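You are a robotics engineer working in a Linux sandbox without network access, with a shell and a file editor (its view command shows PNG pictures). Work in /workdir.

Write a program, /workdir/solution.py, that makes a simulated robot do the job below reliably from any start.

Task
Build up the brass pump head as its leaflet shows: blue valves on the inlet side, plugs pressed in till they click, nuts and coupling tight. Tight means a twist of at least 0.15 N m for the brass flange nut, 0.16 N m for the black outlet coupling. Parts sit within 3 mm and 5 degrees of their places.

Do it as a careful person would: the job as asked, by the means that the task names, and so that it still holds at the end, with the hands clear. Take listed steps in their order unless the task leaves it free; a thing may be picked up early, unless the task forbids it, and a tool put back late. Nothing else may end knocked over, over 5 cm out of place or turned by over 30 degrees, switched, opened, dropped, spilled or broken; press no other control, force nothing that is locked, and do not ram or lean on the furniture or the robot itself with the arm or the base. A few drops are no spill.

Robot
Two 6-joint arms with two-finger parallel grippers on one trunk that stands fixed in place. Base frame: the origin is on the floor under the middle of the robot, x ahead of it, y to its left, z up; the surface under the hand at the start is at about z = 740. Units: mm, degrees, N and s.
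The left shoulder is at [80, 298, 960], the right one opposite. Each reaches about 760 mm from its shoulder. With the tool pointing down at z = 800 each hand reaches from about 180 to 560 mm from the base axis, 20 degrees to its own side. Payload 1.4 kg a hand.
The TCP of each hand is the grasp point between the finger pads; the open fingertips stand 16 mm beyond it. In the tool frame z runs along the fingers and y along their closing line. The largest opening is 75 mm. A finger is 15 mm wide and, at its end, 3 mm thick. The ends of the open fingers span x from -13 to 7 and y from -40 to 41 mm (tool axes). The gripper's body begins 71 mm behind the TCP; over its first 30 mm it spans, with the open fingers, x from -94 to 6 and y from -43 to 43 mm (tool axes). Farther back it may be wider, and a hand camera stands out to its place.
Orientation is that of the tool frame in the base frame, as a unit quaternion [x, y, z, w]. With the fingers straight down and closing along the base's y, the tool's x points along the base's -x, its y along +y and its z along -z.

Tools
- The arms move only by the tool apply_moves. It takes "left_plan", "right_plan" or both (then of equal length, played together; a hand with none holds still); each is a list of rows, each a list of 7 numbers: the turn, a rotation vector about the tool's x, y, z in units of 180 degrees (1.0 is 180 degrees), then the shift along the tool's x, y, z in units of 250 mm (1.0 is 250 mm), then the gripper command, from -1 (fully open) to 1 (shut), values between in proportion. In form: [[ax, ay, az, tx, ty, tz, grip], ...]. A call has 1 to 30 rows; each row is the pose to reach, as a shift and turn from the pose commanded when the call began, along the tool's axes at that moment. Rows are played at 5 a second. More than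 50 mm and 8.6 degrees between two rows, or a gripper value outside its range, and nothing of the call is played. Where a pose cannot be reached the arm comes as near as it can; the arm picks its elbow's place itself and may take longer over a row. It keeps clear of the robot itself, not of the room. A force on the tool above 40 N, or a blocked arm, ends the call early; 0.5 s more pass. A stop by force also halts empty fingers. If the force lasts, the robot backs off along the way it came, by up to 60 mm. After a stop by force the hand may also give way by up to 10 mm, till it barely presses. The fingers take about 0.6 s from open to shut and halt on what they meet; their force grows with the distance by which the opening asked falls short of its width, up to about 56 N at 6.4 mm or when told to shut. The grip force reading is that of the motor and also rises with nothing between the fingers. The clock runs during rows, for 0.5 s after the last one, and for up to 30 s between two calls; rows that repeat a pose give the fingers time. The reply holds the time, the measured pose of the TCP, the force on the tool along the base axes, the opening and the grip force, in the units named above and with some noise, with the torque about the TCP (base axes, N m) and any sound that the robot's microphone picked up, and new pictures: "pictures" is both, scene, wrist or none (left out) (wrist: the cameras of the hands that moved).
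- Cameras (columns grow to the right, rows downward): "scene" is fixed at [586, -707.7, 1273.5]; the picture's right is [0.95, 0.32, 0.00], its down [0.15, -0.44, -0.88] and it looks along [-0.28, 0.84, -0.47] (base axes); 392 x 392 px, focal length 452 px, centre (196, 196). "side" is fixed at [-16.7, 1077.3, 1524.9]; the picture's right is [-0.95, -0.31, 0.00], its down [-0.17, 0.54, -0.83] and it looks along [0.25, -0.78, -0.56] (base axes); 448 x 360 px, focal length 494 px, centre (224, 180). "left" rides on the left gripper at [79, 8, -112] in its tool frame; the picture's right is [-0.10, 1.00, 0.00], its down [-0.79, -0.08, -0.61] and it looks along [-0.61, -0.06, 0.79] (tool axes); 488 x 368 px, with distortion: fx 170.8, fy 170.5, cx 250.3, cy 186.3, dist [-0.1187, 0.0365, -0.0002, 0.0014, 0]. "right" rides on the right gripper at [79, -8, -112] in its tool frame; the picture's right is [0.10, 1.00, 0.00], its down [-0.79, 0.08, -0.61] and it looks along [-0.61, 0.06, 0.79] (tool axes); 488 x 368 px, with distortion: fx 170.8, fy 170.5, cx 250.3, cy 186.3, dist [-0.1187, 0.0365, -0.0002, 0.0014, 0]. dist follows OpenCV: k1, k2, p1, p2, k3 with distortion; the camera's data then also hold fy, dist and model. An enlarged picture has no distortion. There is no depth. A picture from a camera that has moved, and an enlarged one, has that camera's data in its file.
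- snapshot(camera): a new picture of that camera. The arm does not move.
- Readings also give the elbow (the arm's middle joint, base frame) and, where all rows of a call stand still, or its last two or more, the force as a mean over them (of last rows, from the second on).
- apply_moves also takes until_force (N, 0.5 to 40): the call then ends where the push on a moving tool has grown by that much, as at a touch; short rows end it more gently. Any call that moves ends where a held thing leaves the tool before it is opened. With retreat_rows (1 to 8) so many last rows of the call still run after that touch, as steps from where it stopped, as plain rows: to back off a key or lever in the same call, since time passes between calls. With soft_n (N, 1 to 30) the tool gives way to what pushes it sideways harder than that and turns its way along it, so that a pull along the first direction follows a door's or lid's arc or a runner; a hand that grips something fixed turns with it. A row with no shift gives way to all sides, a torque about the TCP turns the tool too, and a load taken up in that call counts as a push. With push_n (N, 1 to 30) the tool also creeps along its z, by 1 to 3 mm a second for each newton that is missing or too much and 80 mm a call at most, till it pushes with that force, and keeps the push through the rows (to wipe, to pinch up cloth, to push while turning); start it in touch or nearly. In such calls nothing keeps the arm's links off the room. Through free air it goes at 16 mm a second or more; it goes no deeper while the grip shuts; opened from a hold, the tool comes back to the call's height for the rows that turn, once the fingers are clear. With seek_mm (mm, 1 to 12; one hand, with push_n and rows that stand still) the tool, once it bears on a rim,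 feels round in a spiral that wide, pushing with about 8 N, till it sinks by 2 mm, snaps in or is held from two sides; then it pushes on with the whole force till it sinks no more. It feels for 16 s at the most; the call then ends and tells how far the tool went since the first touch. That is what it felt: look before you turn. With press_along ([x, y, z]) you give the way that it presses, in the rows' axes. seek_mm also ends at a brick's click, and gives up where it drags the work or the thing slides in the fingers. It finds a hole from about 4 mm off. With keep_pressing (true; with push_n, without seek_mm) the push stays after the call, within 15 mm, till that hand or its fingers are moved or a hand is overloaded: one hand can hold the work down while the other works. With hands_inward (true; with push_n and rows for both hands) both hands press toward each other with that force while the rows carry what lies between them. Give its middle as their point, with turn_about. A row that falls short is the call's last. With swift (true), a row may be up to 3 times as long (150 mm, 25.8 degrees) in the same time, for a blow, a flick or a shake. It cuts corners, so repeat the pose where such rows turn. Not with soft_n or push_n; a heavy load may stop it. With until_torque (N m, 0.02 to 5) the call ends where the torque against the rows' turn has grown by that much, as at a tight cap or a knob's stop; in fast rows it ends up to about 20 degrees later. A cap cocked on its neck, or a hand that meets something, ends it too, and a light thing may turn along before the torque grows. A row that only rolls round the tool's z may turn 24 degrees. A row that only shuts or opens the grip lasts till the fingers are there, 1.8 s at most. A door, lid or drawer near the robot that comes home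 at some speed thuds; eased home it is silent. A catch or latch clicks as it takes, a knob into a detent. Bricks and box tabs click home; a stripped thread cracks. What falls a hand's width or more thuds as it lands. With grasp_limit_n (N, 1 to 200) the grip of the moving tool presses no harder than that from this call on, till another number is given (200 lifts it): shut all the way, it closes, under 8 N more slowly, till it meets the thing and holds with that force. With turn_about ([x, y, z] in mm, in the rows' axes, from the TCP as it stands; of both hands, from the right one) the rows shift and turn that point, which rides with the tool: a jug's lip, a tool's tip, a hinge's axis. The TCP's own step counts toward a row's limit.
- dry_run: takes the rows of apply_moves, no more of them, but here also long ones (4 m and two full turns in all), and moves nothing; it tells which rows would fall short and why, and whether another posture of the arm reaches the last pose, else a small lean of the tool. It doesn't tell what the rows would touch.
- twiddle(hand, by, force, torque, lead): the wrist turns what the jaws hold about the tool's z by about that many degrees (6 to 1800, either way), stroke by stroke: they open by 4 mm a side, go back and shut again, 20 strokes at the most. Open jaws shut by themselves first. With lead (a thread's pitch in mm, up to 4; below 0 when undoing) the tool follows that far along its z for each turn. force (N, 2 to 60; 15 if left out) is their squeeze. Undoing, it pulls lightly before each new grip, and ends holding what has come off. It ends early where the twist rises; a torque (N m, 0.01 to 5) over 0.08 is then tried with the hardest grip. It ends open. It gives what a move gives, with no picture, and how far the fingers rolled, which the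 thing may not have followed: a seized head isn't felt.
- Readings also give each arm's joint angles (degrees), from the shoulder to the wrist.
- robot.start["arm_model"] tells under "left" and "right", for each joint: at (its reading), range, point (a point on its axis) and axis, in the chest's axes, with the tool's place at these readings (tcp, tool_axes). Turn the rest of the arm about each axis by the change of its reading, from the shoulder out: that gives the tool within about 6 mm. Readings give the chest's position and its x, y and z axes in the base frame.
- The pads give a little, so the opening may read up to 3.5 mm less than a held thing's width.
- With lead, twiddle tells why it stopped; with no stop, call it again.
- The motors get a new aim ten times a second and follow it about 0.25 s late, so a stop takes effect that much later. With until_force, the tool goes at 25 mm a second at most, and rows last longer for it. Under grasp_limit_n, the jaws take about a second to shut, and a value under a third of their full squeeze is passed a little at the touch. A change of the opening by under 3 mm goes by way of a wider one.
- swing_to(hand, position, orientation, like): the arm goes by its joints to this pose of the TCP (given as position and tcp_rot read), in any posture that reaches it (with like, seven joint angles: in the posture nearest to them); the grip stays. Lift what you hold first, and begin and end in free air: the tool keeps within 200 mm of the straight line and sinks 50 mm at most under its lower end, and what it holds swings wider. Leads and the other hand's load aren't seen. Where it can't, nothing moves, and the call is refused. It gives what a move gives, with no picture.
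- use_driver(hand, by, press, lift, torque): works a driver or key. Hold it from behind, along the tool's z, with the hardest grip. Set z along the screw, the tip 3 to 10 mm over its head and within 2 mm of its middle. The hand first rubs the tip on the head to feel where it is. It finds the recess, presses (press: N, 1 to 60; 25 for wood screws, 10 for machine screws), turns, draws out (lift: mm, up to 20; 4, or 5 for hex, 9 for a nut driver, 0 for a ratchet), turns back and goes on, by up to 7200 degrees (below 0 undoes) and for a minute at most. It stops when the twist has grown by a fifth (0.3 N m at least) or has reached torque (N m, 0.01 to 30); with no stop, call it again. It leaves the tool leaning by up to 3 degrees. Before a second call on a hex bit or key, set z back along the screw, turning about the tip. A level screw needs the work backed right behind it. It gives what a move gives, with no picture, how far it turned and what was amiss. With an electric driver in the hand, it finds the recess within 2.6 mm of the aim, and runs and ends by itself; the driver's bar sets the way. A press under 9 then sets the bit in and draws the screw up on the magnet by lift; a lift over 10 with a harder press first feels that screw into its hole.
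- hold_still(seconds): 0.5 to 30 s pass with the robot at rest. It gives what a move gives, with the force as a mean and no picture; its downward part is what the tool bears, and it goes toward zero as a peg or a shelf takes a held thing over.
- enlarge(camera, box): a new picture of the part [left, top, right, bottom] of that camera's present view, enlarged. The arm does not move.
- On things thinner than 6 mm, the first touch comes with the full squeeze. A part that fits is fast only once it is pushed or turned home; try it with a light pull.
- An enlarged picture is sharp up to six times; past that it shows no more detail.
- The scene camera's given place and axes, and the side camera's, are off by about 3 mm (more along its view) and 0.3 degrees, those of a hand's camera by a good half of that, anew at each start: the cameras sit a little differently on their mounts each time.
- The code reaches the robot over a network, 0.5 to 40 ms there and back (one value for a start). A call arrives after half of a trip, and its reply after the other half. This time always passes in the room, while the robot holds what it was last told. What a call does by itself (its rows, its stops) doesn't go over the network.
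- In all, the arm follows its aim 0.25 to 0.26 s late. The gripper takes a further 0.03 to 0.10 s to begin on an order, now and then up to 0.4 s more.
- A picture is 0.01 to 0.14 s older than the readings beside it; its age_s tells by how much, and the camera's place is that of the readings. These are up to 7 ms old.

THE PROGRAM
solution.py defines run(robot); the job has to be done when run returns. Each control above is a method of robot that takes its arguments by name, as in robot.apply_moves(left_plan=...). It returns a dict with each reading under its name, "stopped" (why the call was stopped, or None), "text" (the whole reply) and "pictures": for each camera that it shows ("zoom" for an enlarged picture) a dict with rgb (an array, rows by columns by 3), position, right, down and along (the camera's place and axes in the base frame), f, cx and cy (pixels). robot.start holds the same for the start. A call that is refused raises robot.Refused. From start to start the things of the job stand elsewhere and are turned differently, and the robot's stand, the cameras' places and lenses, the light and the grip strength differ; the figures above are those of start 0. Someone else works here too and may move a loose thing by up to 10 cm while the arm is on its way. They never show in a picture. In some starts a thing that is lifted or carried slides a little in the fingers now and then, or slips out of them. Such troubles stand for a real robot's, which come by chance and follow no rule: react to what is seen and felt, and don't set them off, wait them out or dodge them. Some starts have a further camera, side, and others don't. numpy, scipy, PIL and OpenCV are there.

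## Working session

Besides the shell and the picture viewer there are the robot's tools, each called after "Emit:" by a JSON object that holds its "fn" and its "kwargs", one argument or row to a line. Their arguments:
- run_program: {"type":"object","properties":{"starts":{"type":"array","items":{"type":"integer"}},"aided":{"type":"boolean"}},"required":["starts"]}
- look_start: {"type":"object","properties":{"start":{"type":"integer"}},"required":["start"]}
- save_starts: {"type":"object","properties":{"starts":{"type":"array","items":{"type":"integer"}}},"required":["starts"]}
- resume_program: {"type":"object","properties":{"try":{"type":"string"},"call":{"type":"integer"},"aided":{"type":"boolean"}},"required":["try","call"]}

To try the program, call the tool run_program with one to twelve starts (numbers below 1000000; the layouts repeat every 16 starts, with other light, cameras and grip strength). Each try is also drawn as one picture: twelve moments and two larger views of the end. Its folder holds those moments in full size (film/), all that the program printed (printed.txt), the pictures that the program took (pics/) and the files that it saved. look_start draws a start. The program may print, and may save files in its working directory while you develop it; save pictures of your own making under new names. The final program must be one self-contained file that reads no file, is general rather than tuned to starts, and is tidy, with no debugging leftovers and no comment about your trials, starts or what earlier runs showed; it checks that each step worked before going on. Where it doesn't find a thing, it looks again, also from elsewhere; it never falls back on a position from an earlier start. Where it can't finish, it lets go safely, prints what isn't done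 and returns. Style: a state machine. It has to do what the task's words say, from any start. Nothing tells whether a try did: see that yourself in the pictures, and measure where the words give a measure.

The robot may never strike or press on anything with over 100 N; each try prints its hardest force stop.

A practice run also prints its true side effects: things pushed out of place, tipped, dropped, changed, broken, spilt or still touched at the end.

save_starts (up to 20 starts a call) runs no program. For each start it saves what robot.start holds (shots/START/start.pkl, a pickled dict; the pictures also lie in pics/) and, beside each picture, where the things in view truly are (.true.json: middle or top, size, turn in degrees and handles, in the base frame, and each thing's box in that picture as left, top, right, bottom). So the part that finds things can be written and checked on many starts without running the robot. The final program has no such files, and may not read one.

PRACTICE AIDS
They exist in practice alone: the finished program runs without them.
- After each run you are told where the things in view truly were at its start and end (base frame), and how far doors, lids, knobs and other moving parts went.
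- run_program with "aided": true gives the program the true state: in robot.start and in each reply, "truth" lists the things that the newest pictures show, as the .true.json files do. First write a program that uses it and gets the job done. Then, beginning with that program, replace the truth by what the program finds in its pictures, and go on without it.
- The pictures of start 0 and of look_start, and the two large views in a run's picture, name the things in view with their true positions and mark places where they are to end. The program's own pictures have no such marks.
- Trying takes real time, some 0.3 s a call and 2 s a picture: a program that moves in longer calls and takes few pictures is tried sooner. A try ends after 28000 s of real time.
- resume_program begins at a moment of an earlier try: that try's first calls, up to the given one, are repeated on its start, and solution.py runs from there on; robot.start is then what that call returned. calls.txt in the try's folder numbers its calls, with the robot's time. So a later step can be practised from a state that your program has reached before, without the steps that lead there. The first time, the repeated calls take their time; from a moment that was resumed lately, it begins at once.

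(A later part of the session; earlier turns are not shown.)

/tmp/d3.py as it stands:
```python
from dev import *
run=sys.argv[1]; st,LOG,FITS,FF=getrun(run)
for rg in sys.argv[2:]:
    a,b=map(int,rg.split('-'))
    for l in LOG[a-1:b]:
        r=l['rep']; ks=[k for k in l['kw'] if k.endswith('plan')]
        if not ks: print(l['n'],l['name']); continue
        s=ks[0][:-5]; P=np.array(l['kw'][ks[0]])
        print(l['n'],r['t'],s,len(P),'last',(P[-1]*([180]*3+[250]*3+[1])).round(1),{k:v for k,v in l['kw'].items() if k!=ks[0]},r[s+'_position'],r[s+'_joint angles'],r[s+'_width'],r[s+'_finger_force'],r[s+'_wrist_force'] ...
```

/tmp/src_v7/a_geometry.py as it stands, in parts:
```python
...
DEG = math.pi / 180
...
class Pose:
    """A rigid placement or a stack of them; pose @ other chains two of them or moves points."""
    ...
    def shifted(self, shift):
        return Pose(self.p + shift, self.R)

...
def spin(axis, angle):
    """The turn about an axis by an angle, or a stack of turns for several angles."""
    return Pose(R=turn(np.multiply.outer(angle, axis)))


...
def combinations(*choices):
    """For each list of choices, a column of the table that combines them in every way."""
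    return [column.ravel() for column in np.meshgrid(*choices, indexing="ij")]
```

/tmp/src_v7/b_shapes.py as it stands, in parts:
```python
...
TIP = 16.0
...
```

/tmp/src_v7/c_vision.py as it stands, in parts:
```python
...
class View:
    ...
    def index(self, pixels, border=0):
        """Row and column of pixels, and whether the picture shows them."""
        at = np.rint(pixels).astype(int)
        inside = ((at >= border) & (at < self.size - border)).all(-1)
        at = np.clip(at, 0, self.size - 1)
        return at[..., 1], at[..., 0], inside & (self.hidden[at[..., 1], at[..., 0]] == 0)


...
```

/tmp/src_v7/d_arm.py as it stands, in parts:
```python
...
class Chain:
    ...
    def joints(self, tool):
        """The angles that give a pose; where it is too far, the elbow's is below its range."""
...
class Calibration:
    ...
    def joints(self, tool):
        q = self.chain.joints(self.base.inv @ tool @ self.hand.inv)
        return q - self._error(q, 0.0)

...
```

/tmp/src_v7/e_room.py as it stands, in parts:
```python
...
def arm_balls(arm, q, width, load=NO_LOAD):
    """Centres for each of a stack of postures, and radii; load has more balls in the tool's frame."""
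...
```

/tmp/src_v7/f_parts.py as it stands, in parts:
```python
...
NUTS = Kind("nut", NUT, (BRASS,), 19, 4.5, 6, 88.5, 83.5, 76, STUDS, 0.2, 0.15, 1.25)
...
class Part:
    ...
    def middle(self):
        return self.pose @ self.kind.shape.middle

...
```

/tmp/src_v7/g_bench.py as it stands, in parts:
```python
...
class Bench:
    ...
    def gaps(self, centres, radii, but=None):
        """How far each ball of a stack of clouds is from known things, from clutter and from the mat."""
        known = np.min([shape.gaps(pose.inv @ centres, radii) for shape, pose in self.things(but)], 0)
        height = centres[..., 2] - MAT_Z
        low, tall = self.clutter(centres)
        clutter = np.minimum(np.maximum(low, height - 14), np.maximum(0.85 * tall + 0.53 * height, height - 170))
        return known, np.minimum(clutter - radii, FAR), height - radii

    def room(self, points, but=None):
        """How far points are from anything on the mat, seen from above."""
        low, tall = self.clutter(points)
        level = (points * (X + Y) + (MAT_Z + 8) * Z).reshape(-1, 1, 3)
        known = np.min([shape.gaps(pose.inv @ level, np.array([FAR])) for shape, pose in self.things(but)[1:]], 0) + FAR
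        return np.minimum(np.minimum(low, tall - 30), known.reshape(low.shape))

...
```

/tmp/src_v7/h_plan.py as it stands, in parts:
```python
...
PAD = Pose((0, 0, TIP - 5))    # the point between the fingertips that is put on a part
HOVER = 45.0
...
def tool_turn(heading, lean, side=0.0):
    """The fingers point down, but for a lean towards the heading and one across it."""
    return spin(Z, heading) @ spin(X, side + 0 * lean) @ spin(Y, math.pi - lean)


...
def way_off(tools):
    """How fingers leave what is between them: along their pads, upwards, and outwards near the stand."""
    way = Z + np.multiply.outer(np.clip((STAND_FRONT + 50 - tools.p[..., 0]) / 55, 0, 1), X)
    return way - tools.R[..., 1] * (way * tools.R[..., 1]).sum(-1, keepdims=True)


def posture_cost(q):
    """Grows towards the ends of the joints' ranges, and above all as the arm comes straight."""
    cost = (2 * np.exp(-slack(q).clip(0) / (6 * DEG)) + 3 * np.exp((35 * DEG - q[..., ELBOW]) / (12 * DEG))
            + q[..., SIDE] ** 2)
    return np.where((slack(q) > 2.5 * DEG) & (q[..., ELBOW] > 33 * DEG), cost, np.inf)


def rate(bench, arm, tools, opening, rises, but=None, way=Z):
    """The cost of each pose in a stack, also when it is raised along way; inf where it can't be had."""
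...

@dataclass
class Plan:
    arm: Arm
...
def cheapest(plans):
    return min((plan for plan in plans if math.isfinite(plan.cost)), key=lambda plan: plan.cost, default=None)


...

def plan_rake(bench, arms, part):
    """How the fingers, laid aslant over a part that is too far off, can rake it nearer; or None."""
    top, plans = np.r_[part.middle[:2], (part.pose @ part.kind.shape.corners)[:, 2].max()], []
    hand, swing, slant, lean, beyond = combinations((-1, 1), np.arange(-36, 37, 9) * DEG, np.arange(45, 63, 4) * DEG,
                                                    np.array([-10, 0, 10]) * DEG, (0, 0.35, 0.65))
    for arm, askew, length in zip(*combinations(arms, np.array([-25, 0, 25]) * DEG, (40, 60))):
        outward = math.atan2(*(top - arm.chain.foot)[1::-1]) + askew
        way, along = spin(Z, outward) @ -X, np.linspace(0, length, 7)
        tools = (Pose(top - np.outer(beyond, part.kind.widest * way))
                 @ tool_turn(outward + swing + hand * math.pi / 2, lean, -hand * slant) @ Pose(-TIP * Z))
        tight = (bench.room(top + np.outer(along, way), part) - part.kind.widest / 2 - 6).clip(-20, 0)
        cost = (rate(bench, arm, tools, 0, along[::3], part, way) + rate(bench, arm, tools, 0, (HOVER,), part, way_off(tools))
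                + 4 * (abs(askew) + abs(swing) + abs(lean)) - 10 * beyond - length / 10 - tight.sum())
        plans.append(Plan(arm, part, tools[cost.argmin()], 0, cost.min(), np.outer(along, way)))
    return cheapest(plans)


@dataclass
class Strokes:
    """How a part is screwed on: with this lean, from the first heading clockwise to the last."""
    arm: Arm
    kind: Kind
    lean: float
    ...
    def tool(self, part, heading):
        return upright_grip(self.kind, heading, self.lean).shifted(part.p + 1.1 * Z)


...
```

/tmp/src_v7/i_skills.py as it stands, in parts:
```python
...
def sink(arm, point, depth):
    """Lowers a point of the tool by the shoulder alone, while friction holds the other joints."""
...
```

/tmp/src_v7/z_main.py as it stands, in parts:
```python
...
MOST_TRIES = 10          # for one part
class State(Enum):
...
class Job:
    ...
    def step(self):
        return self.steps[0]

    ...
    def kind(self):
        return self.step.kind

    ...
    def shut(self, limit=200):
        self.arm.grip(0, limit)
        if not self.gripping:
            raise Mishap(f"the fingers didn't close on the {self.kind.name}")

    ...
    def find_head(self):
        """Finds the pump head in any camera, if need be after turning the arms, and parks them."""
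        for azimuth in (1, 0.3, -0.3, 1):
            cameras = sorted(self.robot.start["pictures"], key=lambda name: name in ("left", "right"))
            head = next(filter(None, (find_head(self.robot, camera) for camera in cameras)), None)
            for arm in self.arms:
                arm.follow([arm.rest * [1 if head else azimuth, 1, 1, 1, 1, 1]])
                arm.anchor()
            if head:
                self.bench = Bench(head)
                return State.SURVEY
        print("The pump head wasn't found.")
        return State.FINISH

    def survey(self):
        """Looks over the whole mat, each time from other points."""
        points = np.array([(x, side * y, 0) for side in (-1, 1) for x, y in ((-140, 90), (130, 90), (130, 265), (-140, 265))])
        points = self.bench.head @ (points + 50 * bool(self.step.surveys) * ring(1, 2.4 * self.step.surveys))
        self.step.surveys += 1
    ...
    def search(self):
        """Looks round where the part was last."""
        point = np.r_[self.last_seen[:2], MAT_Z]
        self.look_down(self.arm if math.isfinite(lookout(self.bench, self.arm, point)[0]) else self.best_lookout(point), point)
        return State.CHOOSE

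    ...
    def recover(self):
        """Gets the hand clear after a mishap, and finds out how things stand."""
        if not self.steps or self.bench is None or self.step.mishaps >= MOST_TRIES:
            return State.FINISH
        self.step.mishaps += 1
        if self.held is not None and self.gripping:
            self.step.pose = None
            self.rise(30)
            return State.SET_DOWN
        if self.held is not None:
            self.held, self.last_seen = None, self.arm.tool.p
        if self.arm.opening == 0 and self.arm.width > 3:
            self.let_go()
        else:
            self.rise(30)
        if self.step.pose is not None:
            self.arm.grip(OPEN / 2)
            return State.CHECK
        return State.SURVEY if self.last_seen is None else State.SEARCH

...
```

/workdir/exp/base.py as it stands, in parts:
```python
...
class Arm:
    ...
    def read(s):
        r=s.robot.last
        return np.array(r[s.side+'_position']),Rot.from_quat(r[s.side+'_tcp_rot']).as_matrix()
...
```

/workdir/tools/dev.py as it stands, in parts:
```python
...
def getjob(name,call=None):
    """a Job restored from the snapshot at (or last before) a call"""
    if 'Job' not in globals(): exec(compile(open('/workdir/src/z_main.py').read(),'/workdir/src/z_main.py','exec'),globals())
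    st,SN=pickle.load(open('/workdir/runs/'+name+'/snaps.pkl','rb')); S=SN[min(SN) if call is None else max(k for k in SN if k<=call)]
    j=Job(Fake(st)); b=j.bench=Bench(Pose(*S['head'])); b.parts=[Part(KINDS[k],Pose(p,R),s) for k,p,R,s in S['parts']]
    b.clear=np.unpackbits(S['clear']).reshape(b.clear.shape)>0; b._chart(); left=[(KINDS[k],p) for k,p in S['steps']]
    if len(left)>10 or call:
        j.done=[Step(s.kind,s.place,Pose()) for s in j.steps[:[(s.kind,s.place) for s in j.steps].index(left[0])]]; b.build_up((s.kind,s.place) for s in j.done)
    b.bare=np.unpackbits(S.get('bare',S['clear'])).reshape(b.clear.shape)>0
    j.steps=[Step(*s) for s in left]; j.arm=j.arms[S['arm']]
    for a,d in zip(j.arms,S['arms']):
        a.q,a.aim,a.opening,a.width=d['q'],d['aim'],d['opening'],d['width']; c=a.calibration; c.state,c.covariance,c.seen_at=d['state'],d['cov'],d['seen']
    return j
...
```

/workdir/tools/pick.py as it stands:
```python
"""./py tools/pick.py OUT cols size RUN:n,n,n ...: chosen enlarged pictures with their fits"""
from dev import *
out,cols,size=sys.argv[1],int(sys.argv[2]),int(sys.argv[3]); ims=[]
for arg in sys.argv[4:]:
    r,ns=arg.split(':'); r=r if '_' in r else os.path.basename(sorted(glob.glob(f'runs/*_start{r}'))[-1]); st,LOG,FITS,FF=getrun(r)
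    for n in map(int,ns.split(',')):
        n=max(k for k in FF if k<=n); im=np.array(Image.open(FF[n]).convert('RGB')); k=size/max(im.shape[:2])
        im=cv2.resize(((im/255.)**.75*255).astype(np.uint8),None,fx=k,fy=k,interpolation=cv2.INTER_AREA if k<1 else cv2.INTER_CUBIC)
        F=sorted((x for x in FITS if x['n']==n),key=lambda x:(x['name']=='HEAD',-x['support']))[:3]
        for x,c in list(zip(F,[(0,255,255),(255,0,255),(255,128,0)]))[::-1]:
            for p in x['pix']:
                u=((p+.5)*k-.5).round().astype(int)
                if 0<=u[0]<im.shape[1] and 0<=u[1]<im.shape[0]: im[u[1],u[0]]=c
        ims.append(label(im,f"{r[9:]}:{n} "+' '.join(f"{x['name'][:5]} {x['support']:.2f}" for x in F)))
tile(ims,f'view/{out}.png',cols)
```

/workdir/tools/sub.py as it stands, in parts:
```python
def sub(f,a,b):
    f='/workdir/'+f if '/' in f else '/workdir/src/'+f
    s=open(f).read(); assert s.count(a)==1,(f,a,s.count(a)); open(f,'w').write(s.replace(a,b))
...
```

```bash
cd /workdir && cat > /tmp/r2.py <<'E'
from dev import *
j=getjob('025_start120',1173); b=j.bench
part=[p for p in b.parts if p.kind is NUTS][0]
top=np.r_[part.middle[:2], (part.pose @ part.kind.shape.corners)[:, 2].max()]
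for arm in j.arms:
  hand, swing, slant, lean, beyond = combinations((-1, 1), np.arange(-54, 55, 6) * DEG, np.arange(0, 76, 4) * DEG, np.arange(-30,81,8) * DEG, (-0.3,0, 0.35, 0.65,1))
  outward = math.atan2(*(top - arm.chain.foot)[1::-1]); way=spin(Z, outward) @ -X
  roll=hand*math.pi/2-hand*lean
  T=spin(Z,outward+swing)@spin(Y,math.pi-slant)@spin(Z,roll)
  tools = (Pose(top - np.outer(beyond, part.kind.widest * way)) @ T @ Pose(-TIP * Z))
  q=arm.calibration.joints(tools); ok=np.flatnonzero(np.isfinite(posture_cost(q)))
  print(arm.side,len(ok))
  if not len(ok): continue
  c,r=arm_balls(arm,q[ok],0); kn,cl,mat=b.gaps(c,r,part)
  m=np.minimum((kn-r/8).min(1),(mat-r/8).min(1))
  for be in (-0.3,0,.35,.65,1):
    s=np.flatnonzero(beyond[ok]==be); s=s[np.argsort(-m[s])]
    print('beyond',be,(m[s]>0.3).sum())
    for i in s[:6]:
        k=ok[i]; print('  ',np.degrees([swing[k],slant[k],roll[k]]).round(0),np.degrees(q[k]).round(0),(kn[i]-r/8).min().round(1),cl[i].min().round(1),(mat[i]-r/8).min().round(1))
E
./py /tmp/r2.py; ./py tools/pick.py rk 3 420 025_start136:1029,1031,1048,1050,1065,1067
```

```text
left 1927
beyond -0.3 0
   [12. 64. 88.] [-34.  90.  33.  -7. -19.  76.] -13.3 25.0 11.2
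   [-24.  56.  72.] [-24.  84.  36.   5.  20.  84.] -13.6 25.0 10.3
   [12. 64. 96.] [-34.  90.  35.  -9. -19.  84.] -14.5 25.0 7.7
   [-12.  56.  72.] [-28.  83.  39.   1.   8.  75.] -14.5 25.0 10.3
   [-12.  68. -72.] [-19.  90.  36. -13.  17. -68.] -14.7 21.0 9.7
   [12. 68. 96.] [-34.  90.  39. -17. -19.  85.] -15.0 22.7 0.2
beyond 0 0
   [-24.  60.  64.] [-24.  86.  34.   1.  22.  75.] -15.8 25.0 9.5
   [  0.  64. -48.] [-23.  87.  35.  -6.   2. -50.] -16.8 23.0 2.2
   [ 36.  72. -56.] [-33.  91.  33. -10. -41. -76.] -17.5 25.0 -10.8
   [  6.  60. 104.] [-32.  89.  35.  -5. -11.  95.] -18.1 25.0 6.3
   [-12.  68.  40.] [-26.  83.  45. -17.  10.  41.] -18.4 25.0 -16.0
   [-18.  64.  56.] [-25.  84.  42. -10.  16.  61.] -18.5 25.0 8.8
beyond 0.35 0
   [ 12.  68. -40.] [-27.  87.  36. -12. -12. -48.] -18.4 25.0 -16.0
   [ 12.  64. -56.] [-26.  88.  33.  -5. -11. -64.] -18.8 25.0 8.8
   [ 0. 68. 48.] [-30.  89.  34. -12.  -4.  43.] -19.4 25.0 -8.7
   [ 6. 72. 48.] [-31.  91.  34. -17. -12.  41.] -18.9 25.0 -19.5
   [-6. 68. 40.] [-28.  87.  37. -13.   3.  38.] -19.5 25.0 -16.0
   [-12.  68.  40.] [-26.  87.  37. -13.  10.  41.] -19.5 25.0 -16.0
beyond 0.65 0
   [  0.  72. 104.] [-31.  95.  36. -23.  -5.  99.] -23.8 16.2 -17.1
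   [ 12.  68. -64.] [-26.  89.  35. -13. -11. -72.] -24.1 25.0 9.1
   [ 12.  72. -56.] [-26.  89.  38. -20. -12. -63.] -24.7 25.0 -10.8
   [  0.  72. 112.] [-31.  95.  36. -24.  -5. 107.] -25.2 10.7 -26.0
   [ 0. 72. 64.] [-30.  92.  33. -19.  -5.  59.] -26.0 25.0 -1.1
   [ 12.  72. -48.] [-27.  89.  37. -18. -13. -55.] -26.7 25.0 -19.5
beyond 1 0
   [-18.  72.  88.] [-25.  94.  34. -20.  17.  91.] -34.9 25.0 0.8
   [  12.   72. -104.] [ -26.   95.   34.  -22.  -12. -111.] -35.2 25.0 -17.1
   [  18.   72. -104.] [ -28.   95.   34.  -21.  -19. -114.] -35.3 25.0 -17.1
   [ 12.  72. -88.] [-26.  94.  34. -20. -12. -95.] -35.7 25.0 0.8
   [-18.  72.  96.] [-25.  95.  34. -21.  17.  99.] -36.2 25.0 -7.3
   [ 12.  72. -96.] [ -26.   94.   34.  -21.  -12. -103.] -36.9 25.0 -7.3
right 1818
beyond -0.3 66
   [ 6. 64. 72.] [ 17.  87.  39.  -6. -10.  66.] 12.0 19.4 10.0
   [ 36.  64. -72.] [ 17.  88.  35.   4. -35. -94.] 9.6 15.7 10.0
   [ 30.  68. -64.] [ 18.  85.  45. -10. -30. -79.] 9.7 25.0 9.3
   [ 36.  68. -64.] [ 16.  88.  38.  -3. -37. -84.] 11.0 16.3 9.2
   [12. 68. 64.] [ 15.  91.  34.  -8. -17.  56.] 10.6 4.8 9.2
   [ 30.  64. -64.] [ 18.  85.  41.  -1. -29. -81.] 9.0 25.0 9.5
beyond 0 23
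   [ 30.  68. -64.] [ 18.  88.  39.  -7. -30. -79.] 9.7 18.1 9.3
   [ 36.  68. -80.] [ 16.  91.  35.  -3. -37. -99.] 7.8 3.7 9.6
   [ 6. 68. 80.] [ 16.  90.  38. -12. -10.  75.] 6.4 6.7 9.6
   [ 6. 68. 72.] [ 17.  90.  37. -11. -10.  67.] 6.0 8.0 9.8
   [ 30.  68. -72.] [ 18.  87.  41.  -9. -30. -87.] 4.8 19.9 9.8
   [ 30.  64. -72.] [ 18.  88.  36.   0. -29. -89.] 4.7 17.5 10.0
beyond 0.35 5
   [ 30.  72. -72.] [ 18.  92.  37. -13. -31. -85.] 4.7 0.5 4.3
   [ 30.  68. -80.] [ 18.  91.  35.  -6. -30. -95.] 3.8 2.7 9.6
   [ -6.  56. 112.] [ 20.  89.  34.   5.   4. 113.] 2.8 10.4 6.3
   [ 30.  72. -80.] [ 18.  92.  38. -14. -31. -93.] 1.9 0.2 2.3
   [-12.  56. 104.] [ 21.  89.  33.   6.  10. 110.] 1.7 12.6 10.5
   [ 30.  72. -64.] [ 18.  92.  35. -11. -32. -77.] 7.8 -0.9 -1.0
beyond 0.65 0
   [-12.  64. 104.] [ 22.  91.  38.  -8.  11. 108.] -5.0 5.3 -1.5
   [-12.  64.  96.] [ 22.  91.  36.  -7.  11. 100.] -5.7 5.2 7.8
   [ 24.  72. -64.] [ 19.  93.  33. -12. -24. -74.] -5.9 -4.5 -1.0
   [ -6.  64. 104.] [ 20.  92.  35.  -7.   4. 105.] -6.1 -0.1 -1.5
   [-18.  68.  80.] [ 23.  91.  37. -11.  18.  87.] -6.9 5.6 9.6
   [-12.  72.  88.] [ 22.  92.  41. -20.  12.  91.] -7.1 0.0 0.9
beyond 1 0
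```

View /workdir/view/rk.png

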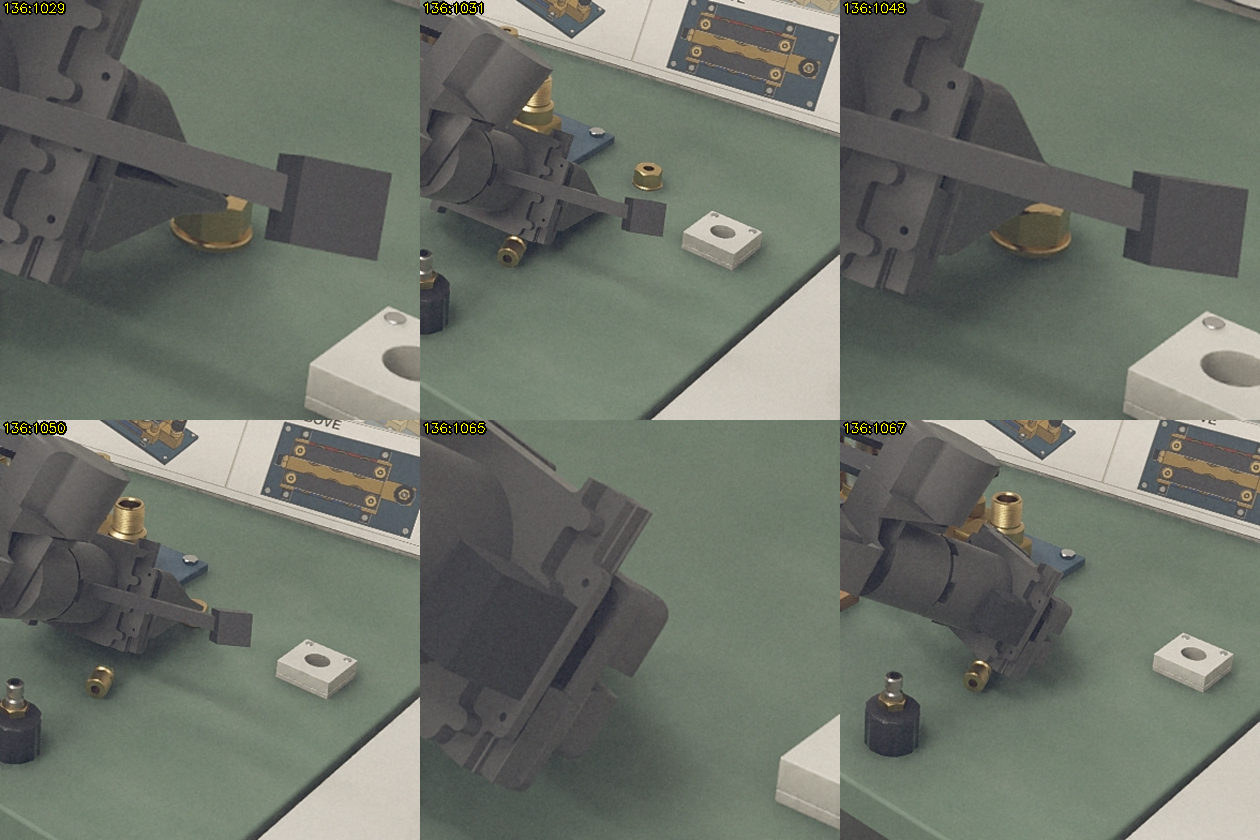

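```bash
cd /workdir && cat > /tmp/s1.py <<'E'
import glob,re,numpy as np
for f in sorted(glob.glob('runs/02[25]_*/notes.txt')):
    cur=None; out=[]
    for l in open(f):
        m=re.search(r'strokes (\w+) \[(.*?)\]',l)
        if m: cur=[m.group(1)[0]+':'+m.group(2).split()[0].rstrip('.'),[]]; out.append(cur)
        m=re.search(r'  start \[(.*?)\]',l)
        if m: cur[1].append(float(m.group(1).split()[2]))
    print(f.split('/')[1],' '.join(f"{a}[{min(z):.0f},{max(z):.0f}]" for a,z in out if z))
E
python3 /tmp/s1.py; ./py /tmp/d3.py 025_start120 407-413; grep -n "MISHAP" -B12 -A6 runs/025_start103/notes.txt | cut -c1-140; grep -n "MISHAP" -B8 -A16 runs/025_start99/notes.txt | cut -c1-140
```

```text
022_start104 l:40[-0,2] l:10[-2,1] l:40[-1,1] l:40[-0,2]
022_start81 r:20[-1,2] l:20[-0,1] r:20[-3,1] r:40[-0,5] l:30[-0,3] r:40[-1,0] r:20[-0,1]
022_start82 r:0[-2,0] l:0[-1,0] r:0[0,0] r:10[-2,1] l:10[-1,1] r:10[-2,1] r:0[-2,-0]
022_start84 r:0[-2,1] l:0[-2,1] r:0[-1,1] r:10[-2,0] l:10[-3,6] r:10[1,1] r:0[-3,-0]
022_start85 r:0[-2,0] l:0[-2,-0] r:0[0,0] r:10[-2,1] l:10[-4,-0] r:10[-2,-0] r:0[-3,-1]
022_start86 r:10[-0,2] l:10[-0,2] r:10[-2,-2] r:20[0,3] l:20[-0,4] r:10[-1,0] r:0[-3,0]
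022_start87 r:20[1,4] l:30[-7,2] r:20[-1,2] r:40[-0,2] r:50[-0,4] r:40[1,2] r:20[1,5]
022_start89 r:0[-3,1] l:0[-3,0] r:0[-2,-1] r:10[-0,6] l:0[-2,-0] l:0[2,2] l:0[1,1] l:0[1,1] l:0[2,2] r:10[-2,1] r:0[-2,2]
022_start90 r:20[-2,2] l:10[1,3] r:20[-0,1] r:40[-4,2] l:20[-2,4] r:40[-1,2] r:20[-1,2]
022_start91 r:10[-1,2] l:20[-0,2] r:10[0,0] r:20[-3,3] l:30[0,2] r:20[1,1] r:10[0,2]
022_start92 l:10[-2,1] l:0[-1,0] l:10[-2,0] r:20[0,3] l:0[-2,1] l:10[-3,-1] r:0[-2,1]
022_start96 r:10[-2,-0] l:0[-2,1] r:10[0,0] r:10[-3,-1] l:10[-2,0] r:10[-3,-0] r:0[-2,1]
025_start103 r:20[-4,2] l:30[-8,3] r:20[-2,2] r:40[-1,4] l:50[-12,7] l:40[0,5] r:40[-2,1] r:20[-1,2]
025_start109 r:0[-2,1] r:0[-2,2] r:0[-2,-0] r:0[-4,1] r:10[-4,2] r:0[-2,1] r:0[-2,0]
025_start110 r:0[-3,0] l:0[-2,0] r:0[1,1] r:10[-3,2] l:0[-3,-1] r:10[-3,0] r:0[-3,1]
025_start112 r:10[-1,-0] l:0[-1,1] r:10[-0,-0] r:10[-3,0] l:10[-2,-0] r:10[-1,0] r:0[-1,0]
025_start115 r:0[-2,0] r:10[-3,0] r:0[1,1] r:0[-3,0] l:10[-0,1] r:0[0,0] r:0[-1,1]
025_start120 l:50[-1,-1] l:50[-9,1] l:50[-3,-3] l:50[-3,4] l:50[-5,-0] l:50[-5,-2] l:50[-6,2] l:10[-3,1] l:40[0,2] l:40[-2,3] l:40[-3,-0]
025_start125 r:0[-2,1] r:0[-3,0] r:0[-1,1] r:0[-2,-1] r:10[0,2] r:0[-0,2] r:0[-2,1]
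025_start126 r:0[-3,1] l:0[-2,0] r:0[-0,-0] r:10[-3,-1] l:0[-3,1] r:10[-4,-0] r:0[-3,2]
025_start127 r:0[-0,1] r:0[-2,0] r:0[-0,1] r:0[-2,0] r:10[-0,1] r:0[1,1] r:0[-1,0]
025_start136 l:40[-1,3] l:10[-2,1] l:40[-1,2] l:40[-3,5] l:10[-0,2] l:40[-1,2] l:50[-3,3]
025_start95 r:0[-1,0] r:0[-1,0] r:0[0,1] r:0[-1,0] r:10[1,3] r:0[1,1] r:0[-1,0]
025_start99 r:0[-1,1] r:10[-0,3] r:0[1,1] r:0[-2,0] l:10[-4,0] r:0[1,1] r:0[-2,0]
407 571.6 left 9 last [44.2  5.3 38.7 13.6 16.8 12.2  1. ] {'until_torque': 0.3} [574.2, 25.2, 847.8] [28.0, 43.7, 0.0, 87.1, -0.8, 90.5, 3.0] 18.0 27.3 [-0.9, -0.4, 5.2] None
408 573.9 left 8 last [44.3  0.7 38.5 -5.2  9.1  1.5  1. ] {'until_torque': 0.3} [578.1, 31.7, 845.8] [18.3, 65.6, 0.0, 41.3, 49.8, 44.9, -56.8] 18.0 27.3 [-14.3, 3.3, 1.1] None
409 574.7 left 1 last [ -1.6  -1.1   0.8 -14.4   4.8  -6.7   1. ] {} [578.6, 31.3, 846.5] [18.3, 66.3, 0.0, 39.8, 50.9, 44.7, -57.4] 18.0 27.2 [-12.1, 2.1, 0.3] None
410 575.9 left 1 last [-0.2 -0.1  0.2 -3.1  1.1 -2.  -0. ] {'grasp_limit_n': 200} [581.9, 30.0, 852.9] [18.3, 66.3, 0.0, 38.7, 51.1, 44.7, -57.4] 39.1 0.1 [-10.2, 2.3, -0.4] None
411 580.3 left 19 last [-92.7  -3.8 -77.1  -6.8  -8.9  14.7  -0. ] {} [578.5, 10.2, 856.8] [38.2, 66.7, 0.0, 37.5, 51.3, 136.4, 63.2] 39.1 0.1 [-9.9, 10.0, 0.7] None
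412 581.0 left 1 last [  2.3  -0.1  -1.2 -10.   -8.9  -5.6  -0. ] {} [577.7, 12.0, 854.9] [38.2, 66.9, 0.0, 37.4, 51.8, 136.6, 63.7] 39.1 0.2 [2.4, -1.6, 0.9] None
413 583.2 left 1 last [-0.  -0.  -0.  -0.3  0.2  0.3  1. ] {'grasp_limit_n': 30} [579.6, 12.5, 857.1] [38.2, 66.9, 0.0, 37.2, 51.5, 137.1, 63.5] 0.0 30.6 [-0.9, 1.5, 0.2] None
1165-[943 1560s]    >> apply_moves stops so far: 1
1166-[944 1562s]    >> apply_moves stops so far: 1
1167-[944 1562s]   start [2.6 0.2 3.7] 17.90
1168-[945 1564s]    >> apply_moves stops so far: 1
1169-[946 1566s]    >> apply_moves stops so far: 1
1170-[946 1566s]   stroke 7 False 838.77 [8.7 -5. 12.] 17.90 [0.05 0.22 0.1]
1171-[947 1567s]    >> apply_moves stops so far: 1
1172-[948 1568s]    >> apply_moves stops so far: 1
1173-[949 1572s]    >> apply_moves stops so far: 1
1174-[950 1573s]    >> apply_moves stops so far: 1
1175-[951 1574s]    >> apply_moves stops so far: 1
1176-[952 1575s]    >> apply_moves stops so far: 1
1177:[952 1575s] MISHAP the fingers didn't close on the nut
1178-[952 1575s] RECOVER
1179-[953 1576s]    >> apply_moves stops so far: 1
1180-[954 1576s]   sight 0.56 290 [-2.97 3.14 -3.13]
1181-[954 1576s]   seated 0.77 152 [0.42 -0.52 4.85]
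1182-[954 1576s] ENGAGE
1183-[954 1576s]   strokes left [40. 0.7 -59.3] 7.09
588-[806 1346s] APPROACH
589-[810 1349s]   identify coupling 0.45 [406.4 -372.6 754.] tilt 88 heading -1
590-[811 1349s]   identify nut 0.80 [310.9 -401. 746.9] tilt 0 heading 6
591-[811 1349s]   plan right 4.75 [-25. 23. 133. 25. -17. -90.] lean 20
592-[811 1349s] GRASP
593-[812 1355s]   down [-1.19 -1.07 0.7]
594-[813 1356s]    >> apply_moves stops so far: 1, the hardest at 40 N | stopped in row 1 (right hand): the force on the tool passed its lim
595-[814 1357s]    >> swing_to stops so far: 1, the hardest at 40 N
596:[814 1357s] MISHAP the right arm was stopped: stopped in row 1 (right hand): the force on the tool passed its limit at 40 N (the reading
597-[814 1357s] RECOVER
598-[815 1358s]    >> apply_moves stops so far: 1, the hardest at 40 N
599-[816 1360s]    >> apply_moves stops so far: 1, the hardest at 40 N
600-[816 1360s] SEARCH
601-[817 1363s]    >> apply_moves stops so far: 1, the hardest at 40 N
602-[820 1363s]   identify nut 0.79 [312.8 -403.1 746.9] tilt 0 heading 7
603-[821 1363s]   identify coupling 0.48 [396.7 -359.2 757.5] tilt 90 heading 90
604-[821 1363s] CHOOSE nut (27.0, 76.0)
605-[821 1363s]   plan right 5.10 [-19. 19. 142. 4. 13. 33.] lean 20
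606-[821 1363s] APPROACH
607-[822 1367s]    >> apply_moves stops so far: 1, the hardest at 40 N
608-[823 1370s]    >> apply_moves stops so far: 1, the hardest at 40 N
609-[826 1370s]   identify nut 0.76 [313.2 -403.8 746.9] tilt 0 heading 7
610-[826 1370s]   plan right 4.65 [-20. 19. 142. 4. 13. 33.] lean 20
611-[826 1370s] GRASP
612-[827 1375s]    >> apply_moves stops so far: 1, the hardest at 40 N
```

```bash
cd /workdir && ./py /tmp/d3.py 025_start99 811-816; grep -h "MISHAP" runs/025*/notes.txt | cut -c1-120 | wc -l; for s in 95 109 110 125; do echo == $s; grep -v ">> \|plan None" runs/025_start$s/notes.txt | grep "MISHAP the fingers" -B6 -A14 | cut -c1-120; done
```

```text
811 enlarge
812 1355.4 right 10 last [-1.5  0.8  3.1 15.5  8.  51.5  0.2] {} [306.5, -408.8, 756.4] [-25.4, 23.1, 0.0, 133.2, 25.6, 72.6, -90.5] 29.2 0.0 [-0.2, -1.5, 2.3] None
813 1356.4 right 1 last [ 0.5 -0.  -0.4  0.1 -2.7 -4.1  1. ] {'grasp_limit_n': 200} [309.3, -410.6, 758.7] [-25.5, 22.6, 0.0, 133.2, 25.2, 72.6, -90.3] 18.4 55.5 [-0.2, -0.5, 1.8] stopped in row 1 (right hand): the force on the tool passed its limit at 40 N (the readings are from after the stop); the commanded pose is now the measured one
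814 swing_to
815 1358.0 right 1 last [0.  0.  0.  0.  0.  0.  0.2] {'grasp_limit_n': 200} [309.6, -410.8, 758.9] [-25.6, 22.6, 0.0, 133.2, 25.1, 72.6, -90.3] 29.2 0.0 [0.9, -0.6, -0.8] None
816 1359.5 right 5 last [  1.1  -0.   -0.3 -12.3  -5.1 -40.    0.2] {} [311.2, -412.1, 793.7] [-25.7, 16.4, 0.0, 130.9, 33.3, 72.7, -90.3] 29.2 0.1 [0.0, 0.3, -3.7] None
20
== 95
[384 549s]   plan right 9.39 [17. 19. 148. 27. -11. 95.] lean 18
[384 549s] APPROACH
[390 552s]   identify cover 0.57 [192.8 -149. 752.1] tilt 5 heading 12
[390 552s]   plan right 9.39 [17. 19. 148. 27. -11. 94.] lean 18
[390 552s] GRASP
[393 564s]   down [3.1 -0.2 8.86]
[395 566s] MISHAP the fingers didn't close on the cover
[395 566s] RECOVER
[396 568s] SEARCH
[400 573s]   identify cover 0.54 [178.5 -147.1 745.] tilt 0 heading 8
[400 573s] CHOOSE cover (27.0, 0)
[400 573s] SURVEY
[404 577s]   identify cover 0.65 [177.9 -146.5 743.] tilt 0 heading 8
[411 583s]   identify coupling 0.51 [396. -406.7 755.6] tilt 102 heading -180
[435 610s]   identify red valve 0.51 [280.8 289.7 750.7] tilt 90 heading -86
[437 610s]   identify blue valve 0.50 [325. 310.5 750.9] tilt 77 heading 105
[437 610s]   parts [0, 0, 0, 1, 4, 1, 1] [405.67 -110.76 740.]
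[437 610s] CHOOSE cover (27.0, 0)
[437 610s]   dragplan right 1.85 [19. 29. 135. 38. -5. 17.] [189.03 -221.66 746.64] [91.67 -107.81 -0.]
[437 610s] APPROACH
[443 626s]   identify cover 0.61 [179.1 -148. 745.6] tilt 1 heading 8
== 109
[737 1194s] APPROACH
[740 1197s]   identify coupling 0.54 [401.4 -415.4 764.] tilt 93 heading 90
[741 1197s]   identify nut 0.71 [452. -356.2 746.9] tilt 0 heading -43
[741 1197s]   plan right 4.10 [-1. 43. 99. 37. 2. -76.] lean 0
[741 1197s] GRASP
[742 1202s]   down [-0.08 -0.84 -0.49]
[743 1203s] MISHAP the fingers didn't close on the nut
[743 1203s] RECOVER
[745 1206s] SEARCH
[750 1209s]   identify nut 0.77 [450.8 -356.7 751.1] tilt 98 heading -13
[751 1209s] CHOOSE nut (27.0, -76.0)
[751 1209s]   plan right 4.66 [-15. 55. 74. 40. 4. 17.] lean 10
[751 1209s] APPROACH
[756 1216s]   identify nut 0.77 [509.1 -427.6 746.9] tilt 0 heading -32
[756 1216s]   plan right 4.40 [-15. 55. 74. 40. 4. 19.] lean 10
[756 1216s] GRASP
[757 1222s]   down [-0.81 1.62 -0.02]
[758 1223s]   width 17.90
[760 1225s]   held 0.60 [0.2 2.1 0.3 -0.2 0.7 0.1]
[760 1225s]     slid 0.60 [0.2 2.2 0.2 0.1 0.8 0.1] 0.51
[760 1225s] CARRY
== 110
[173 235s]   plan left 5.45 [-17. 6. 154. 19. -0. -31.] lean 0
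[173 235s] APPROACH
[177 240s]   identify red valve 0.85 [200.7 240.3 754.7] tilt 0 heading 0
[177 240s]   plan left 5.07 [-17. 6. 154. 19. 0. -31.] lean 0
[177 240s] GRASP
[179 244s]   down [1.87 0.33 0.52]
[180 246s] MISHAP the fingers didn't close on the red valve
[180 246s] RECOVER
[181 247s] SEARCH
[184 250s] CHOOSE red valve (27.0, 43.0)
[184 250s] SURVEY
[201 263s]   identify plug 0.55 [238.9 457.7 753.4] tilt 95 heading -179
[220 285s]   parts [0, 1, 6, 2, 4, 1, 1] [403.48 37.2 740.]
[220 285s] CHOOSE red valve (27.0, 43.0)
[220 285s]   plan left 9.12 [-32. 39. 125. 47. 18. -26.] lean 36
[220 285s] APPROACH
[227 296s]   identify red valve 0.78 [155.9 161.4 754.7] tilt 0 heading 0
[227 296s]   plan left 8.81 [-33. 39. 125. 46. 18. -26.] lean 36
[227 296s] GRASP
[229 302s]   down [3.45 -1.47 -0.24]
[230 304s]   width 12.30
== 125
[378 559s]   plan right 7.82 [56. 36. 115. 45. -5. -28.] lean 18
[378 559s] APPROACH
[382 562s]   identify cover 0.75 [201.2 -107.2 755.4] tilt 0 heading 174
[382 562s]   plan right 9.01 [57. 39. 110. 47. -6. -26.] lean 18
[382 562s] GRASP
[385 569s]   down [3.78 0.16 9.36]
[387 571s] MISHAP the fingers didn't close on the cover
[387 571s] RECOVER
[388 573s] SEARCH
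[392 575s]   identify cover 0.68 [184.5 -108.2 745.6] tilt 0 heading 0
[392 575s] CHOOSE cover (27.0, 0)
[392 575s]   dragplan left 1.93 [-56. 49. 92. 51. 19. -53.] [184.61 -32.23 749.88] [75.13 119.92 0.]
[392 575s] APPROACH
[396 589s]   sight 0.77 844 [1.01 0.65 0.86]
[398 589s]   identify cover 0.69 [183.9 -108.3 750.9] tilt 28 heading 0
[398 589s]   dragplan left 1.93 [-56. 49. 92. 51. 20. -53.] [182.25 -32.35 754.61] [75.31 119.81 0.]
[398 589s] DRAG
[401 599s]   trim [0.8 2.17 0.] [-0.37 1.46 0.41 -0.18 0.98 -0.58]
[402 601s]   trim [-0.97 0.6 0.] [-0.13 0.57 0.12 0.57 0.96 -0.33]
[403 603s]   hooked [-5.03 2.95 -3.03]
[405 608s]   dragged [60.46 117.12 -11.63] [75.31 119.81 0.] [0.5 1.62 -0.98 -0.92 -2.69 1.03] [-6. 1.6 3.8]
```

```bash
cd /workdir && cat > /tmp/e1.py <<'E'
from sub import *
s=open('src/h_plan.py').read()
a=s.index('def plan_rake'); b=s.index('@dataclass\nclass Strokes')
new='''def plan_rake(bench, arms, part):
    """How a corner of the fingertips, set aslant on a part that is too far off, can rake it nearer; or None."""
    top, plans = np.r_[part.middle[:2], (part.pose @ part.kind.shape.corners)[:, 2].max()], []
    swing, slant, roll, beyond = combinations(np.arange(-36, 37, 6) * DEG, np.arange(44, 73, 4) * DEG,
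                                              np.outer((-1, 1), (50, 58, 66, 74, 82, 98, 106)).ravel() * DEG, (-4, 1))
    corner = Pose(np.c_[7 * np.sign(np.cos(roll)), -3 * np.sign(roll), TIP + 0 * roll])
    for arm in arms:
        outward = math.atan2(*(top - arm.chain.foot)[1::-1])
        tools = (Pose(top + np.outer(beyond, spin(Z, outward) @ X))
                 @ tool_turn(outward + swing, slant) @ spin(Z, roll) @ corner.inv)
        own_cost = rate(bench, arm, tools, 0, (0, HOVER), part, way_off(tools)) + 2 * abs(swing) - 2 * beyond
        best = np.argsort(own_cost)[:60]
        for askew, length in zip(*combinations(np.array([-25, 0, 25]) * DEG, (25, 40, 60))):
            way, along = spin(Z, outward + askew) @ -X, np.linspace(0, length, 7)
            tight = (bench.room(top + np.outer(along, way), part) - part.kind.widest / 2 - 6).clip(-20, 0)
            level, slipped = (rate(bench, arm, tools[best].shifted(-drop * Z), 0, along[::2], part, way) for drop in (0, 8))
            cost = own_cost[best] + level + np.minimum(slipped, 25) + 4 * abs(askew) - length / 6 - tight.sum()
            plans.append(Plan(arm, part, tools[best[cost.argmin()]], 0, cost.min(), np.outer(along, way)))
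    return cheapest(plans)


'''
open('src/h_plan.py','w').write(s[:a]+new+s[b:])
sub('src/z_main.py','''            return State.FINISH
        self.shut(30)
''','''            return State.FINISH
        too_high = arm.tool.p[2] - strokes.tool(step.pose, strokes.first).p[2]
        if too_high > 2.5:
            sink(arm, PAD.p, too_high)
        self.shut(30)
''')
sub('src/z_main.py','self.step.mishaps >= MOST_TRIES','self.step.mishaps >= 2 * MOST_TRIES')
E
./py /tmp/e1.py; cat > /tmp/r3.py <<'E'
from dev import *
for run,call in(('025_start120',1173),('025_start136',1020),('022_start104',1008)):
  j=getjob(run,call); b=j.bench
  part=[p for p in b.parts if p.kind is NUTS][0]; p0=part.pose
  for d in(-40,-20,0,5,10,15,20):
    part.pose=p0.shifted(d*np.array([.927,.375,0]))
    t=time.time(); p=plan_rake(b,j.arms,part); t=time.time()-t
    if not p: print(run,d,None); continue
    q=p.arm.calibration.joints(p.tool.shifted(p.track)); c,r=arm_balls(p.arm,q,0); kn,cl,mat=b.gaps(c,r,part)
    print(run,d,round(p.cost,1),np.degrees(q[0]).round(0),round(180-p.tool.tilt/DEG),p.track[-1].round(0),kn.min(1).round(0),round(t,1))
E
./py /tmp/r3.py; cat exp/x11.py; cat tools/hook.py
```

```text
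025_start120 -40 -2.3 [19. 75. 55. -2.  3. 59.] 56 [-56. -23.   0.] [22. 22. 23. 25. 23. 21. 18.] 3.8
025_start120 -20 -0.3 [20. 80. 48. -4.  4. 59.] 60 [-56. -23.   0.] [11. 15. 16. 16. 19. 23. 20.] 2.5
025_start120 0 18.4 [ 20.  85.  38.  -1. -22. -63.] 64 [-56. -23.   0.] [ 6.  4.  6. 11. 15. 17. 15.] 1.8
025_start120 5 33.7 [ 18.  89.  36.  -5. -30. -81.] 68 [-23.  -9.   0.] [4. 6. 6. 8. 9. 7. 4.] 1.6
025_start120 10 38.2 [ 18.  91.  35. -11. -31. -79.] 72 [-23.  -9.   0.] [5. 7. 7. 8. 8. 8. 4.] 1.2
025_start120 15 48.2 [ 18.  91.  35. -11. -31. -79.] 72 [-23.  -9.   0.] [5. 7. 7. 8. 8. 8. 4.] 0.9
025_start120 20 None
025_start136 -40 -3.7 [19. 72. 61. -5.  3. 58.] 56 [-55. -23.   0.] [21. 21. 24. 23. 21. 19. 17.] 4.2
025_start136 -20 -2.2 [19. 76. 55. -7.  3. 58.] 60 [-55. -23.   0.] [13. 15. 14. 16. 19. 19. 18.] 2.9
025_start136 0 5.5 [ 19.  83.  41.  -2. -24. -64.] 64 [-55. -23.   0.] [ 9.  7.  9. 14. 13. 15. 16.] 2.1
025_start136 5 9.3 [ 19.  86.  36.   1. -24. -64.] 64 [-55. -23.   0.] [10.  8.  8. 11. 13. 14. 17.] 1.8
025_start136 10 18.5 [ 18.  87.  39.  -6. -31. -82.] 68 [-25.   1.   0.] [7. 8. 6. 6. 6. 6. 6.] 1.5
025_start136 15 28.4 [ 18.  87.  39.  -6. -31. -82.] 68 [-25.   1.   0.] [7. 8. 6. 6. 6. 6. 6.] 1.1
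025_start136 20 42.4 [ 18.  92.  35. -11. -32. -87.] 72 [-23. -10.   0.] [4. 6. 5. 4. 3. 3. 7.] 0.9
022_start104 -40 -3.0 [19. 73. 59. -4.  3. 59.] 56 [-55. -23.   0.] [21. 21. 24. 24. 21. 20. 17.] 4.4
022_start104 -20 -1.8 [19. 78. 54. -8.  3. 66.] 60 [-55. -23.   0.] [ 7. 14. 13. 15. 19. 17. 15.] 2.8
022_start104 0 7.1 [ 20.  85.  39.  -1. -23. -63.] 64 [-55. -23.   0.] [ 8.  7.  9. 13. 14. 15. 16.] 1.9
022_start104 5 17.1 [ 20.  85.  39.  -1. -23. -63.] 64 [-55. -23.   0.] [ 8.  7.  9. 13. 13. 15. 16.] 1.8
022_start104 10 32.9 [ 18.  89.  36.  -5. -31. -81.] 68 [-23. -10.   0.] [ 6.  9.  9. 10. 10.  6.  3.] 1.5
022_start104 15 38.4 [ 18.  91.  35. -11. -32. -79.] 72 [-23. -10.   0.] [ 7.  9.  9. 10.  9.  7.  4.] 1.2
022_start104 20 48.4 [ 18.  91.  35. -11. -32. -79.] 72 [-23. -10.   0.] [ 7.  9.  9. 10.  9.  7.  4.] 1.0
def _eng(j): return State.FINISH
Job.engage=_eng
# ---- development hook (not in the final program)
import pickle, time, traceback, base64, zlib
np.set_printoptions(precision=2, suppress=True, linewidth=200)
LOG=[]; FITS=[]; NOTES=[]; SNAPS={}; STATE=dict(t=0)
def note(*a):
    NOTES.append(f"[{len(LOG)} {STATE['t']:.0f}s] "+' '.join(f'{x:.2f}' if isinstance(x,(float,np.floating)) else ' '.join(str(x).split()).replace('[ ','[').replace(' ]',']') if isinstance(x,np.ndarray) else str(x) for x in a))
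def twdeg(t): return np.r_[t[:3],np.degrees(t[3:])]
def peek(robot,c,r=45,cam='scene'):
    lens=robot.start['pictures'].get(cam); b=lens and picture_box(lens,camera_pose(lens).inv@ball(c,r))
    return b and robot.enlarge(camera=cam,box=b)['pictures']['zoom']
class Rec:
    def __init__(s, robot):
        s.r=robot; s.start=robot.start; s.Refused=robot.Refused
        if RESUME:
            pics={c:dict(p,rgb=np.zeros(p['rgb'],np.uint8)) for c,p in RESUME['start']['pictures'].items()}
            s.start={**RESUME['start'],**{k:v for k,v in robot.start.items() if k!='arm_model'},'pictures':pics}
    def __getattr__(s, name):
        def f(**kw):
            t0=time.time()
            try: rep=getattr(s.r,name)(**kw)
            except s.Refused as e: note('   >> refused',name,e); raise
            d={k:v for k,v in rep.items() if k!='pictures'}; STATE['t']=rep.get('t',STATE['t'])
            d['pictures']={c:{a:b for a,b in p.items() if a!='rgb'} for c,p in rep.get('pictures',{}).items()}
            LOG.append(dict(n=len(LOG)+1,name=name,kw=kw,rep=d,dt=time.time()-t0))
            extra=[l for l in rep['text'].split('\n') if not l.startswith(('t:','left_','right_','chest','left joints allow','right joints allow'))]
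            if extra and name not in('enlarge','snapshot','dry_run'): note('   >>',name,' | '.join(extra))
            return rep
        return f
_View_init=View.__init__
def _vi(s,*a,**k): _View_init(s,*a,**k); s.n=len(LOG); LOG[-1]['cam']=(s.pose.p,s.pose.R,s.doubt)
View.__init__=_vi
_fit_edges=fit_edges
def fit_edges(view,shape,start,prior,covariance,*a,**k):
    f=_fit_edges(view,shape,start,prior,covariance,*a,**k)
    name=next((n for n,v in globals().items() if v is shape),'HEAD')
    old=[i for i in range(max(0,len(FITS)-8),len(FITS)) if FITS[i]['n']==view.n and FITS[i]['name']==name]
    if old and FITS[old[0]]['support']>=f.support: return f
    if old: FITS.pop(old[0])
    FITS.append(dict(n=view.n,name=name,pix=visible_edges(view,shape,f.pose)[1].astype(np.float32),support=f.support,count=f.count,pose=(f.pose.p,f.pose.R),prior=(prior.p,prior.R),cov=covariance,cam=(view.pose.p,view.pose.R),hidden=cv2.imencode('.png',view.hidden)[1]))
    return f
def _wrap(owner,name,after):
    old=getattr(owner,name) if owner else globals()[name]
    def new(*a,**k): r=old(*a,**k); after(r,*a); return r
    setattr(owner,name,new) if owner else globals().__setitem__(name,new)
_wrap(None,'identify',lambda p,v,pt,h,ks:note('  identify',p.kind.name,p.score,p.middle.round(1),'tilt',round(p.pose.tilt/DEG),'heading',round(p.heading/DEG)) if p.score>.45 and (STATE.get('state')!='survey' or p.score<.66 and p.score>.5 or p.pose.tilt>.03 and p.score>.5) else 0)
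_wrap(None,'plan_pick',lambda p,*a:note('  plan',*((p.arm.side,p.cost,np.degrees(p.arm.calibration.joints(p.tool)).round(),'lean',round(180-p.tool.tilt/DEG)) if p else (None,))))
_wrap(None,'plan_drag',lambda p,*a:note('  dragplan',*((p.arm.side,p.cost,np.degrees(p.arm.calibration.joints(p.tool)).round(),p.tool@HEEL,p.track[-1]) if p else (None,))))
_learn=Arm.learn
def _l(s,v,f,pl):
    t=s.tool; _learn(s,v,f,pl)
    if norm(s.tool.p-t.p)>1.2 and STATE.get('state')!='survey' or f.support<.6: note('  sight',f.support,f.count,s.tool.p-t.p)
Arm.learn=_l
def _snap(j):
    b=j.bench
    SNAPS[len(LOG)]=dict(head=(b.head.p,b.head.R),parts=[(KINDS.index(p.kind),p.pose.p,p.pose.R,p.score) for p in b.parts],clear=np.packbits(b.clear),steps=[(KINDS.index(s.kind),s.place) for s in j.steps],poses=[s.pose and (s.pose.p,s.pose.R) for s in j.steps],bare=np.packbits(b.bare),tints=[a.tint for a in j.arms],arm=j.arms.index(j.arm),
        arms=[dict(q=a.q,aim=a.aim,opening=a.opening,width=a.width,state=a.calibration.state.copy(),cov=a.calibration.covariance.copy(),seen=a.calibration.seen_at) for a in j.arms],state=STATE['state'])
def _restore(j):
    S=RESUME; b=j.bench=Bench(Pose(*S['head'])); b.parts=[Part(KINDS[k],Pose(p,R),s) for k,p,R,s in S['parts']]
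    b.clear=np.unpackbits(S['clear']).reshape(b.clear.shape)>0; b._chart(); left=[(KINDS[k],p) for k,p in S['steps']]
    j.done=[Step(s.kind,s.place,Pose()) for s in j.steps if (s.kind,s.place) not in left]; b.build_up((s.kind,s.place) for s in j.done)
    b.bare=np.unpackbits(S.get('bare',S['clear'])).reshape(b.clear.shape)>0
    for a,t in zip(j.arms,S.get('tints',())): a.tint=t
    j.steps=[Step(*s,p and Pose(*p)) for s,p in zip(left,S.get('poses',[None]*30))]; j.arm=j.arms[S['arm']]
    for a,d in zip(j.arms,S['arms']):
        a.q,a.aim,a.opening,a.width=d['q'],d['aim'],d['opening'],d['width']; c=a.calibration; c.state,c.covariance,c.seen_at=d['state'],d['cov'],d['seen']
    return State[S['state'].upper()]
def _state(name):
    old=getattr(Job,name)
    def new(j):
        if name=='find_head' and RESUME: return _restore(j)
        STATE['state']=name; STATE['job']=j
        if name in('choose','grasp','drag','recover','engage') and j.bench: _snap(j)
        if STATE['t']>globals().get("CAP",2900) and name!='finish': note('TIME CAP'); return State.FINISH
        if name not in('screw','regrip','align','insert','release','check'): note(name.upper(),*((j.kind.name,j.step.place) if name=='choose' and j.steps else ()))
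        try: r=old(j)
        except (Mishap,j.robot.Refused) as e: note('MISHAP',e); raise
        if name=='survey': note('  parts',[sum(p.kind is k for p in j.bench.parts) for k in KINDS],j.bench.head.p)
        return r
    setattr(Job,name,new)
for _s in State: _state(_s.name.lower())
_run=run
def run(robot):
    robot=Rec(robot); t0=time.time(); c0=time.process_time()
    try: _run(robot)
    except BaseException: print(traceback.format_exc()[-1200:]); note(traceback.format_exc())
    finally:
        st={k:v for k,v in robot.start.items() if k!='pictures'}; st['pictures']={c:dict(p,rgb=np.shape(p['rgb'])) for c,p in robot.start['pictures'].items()}
        pickle.dump((st,LOG,FITS),open('log.pkl','wb')); pickle.dump((st,SNAPS),open('snaps.pkl','wb')); open('notes.txt','w').write('\n'.join(NOTES)+'\n')
        print(f"calls {len(LOG)} sim {STATE['t']:.0f} real {time.time()-t0:.0f} cpu {time.process_time()-c0:.0f}")
```

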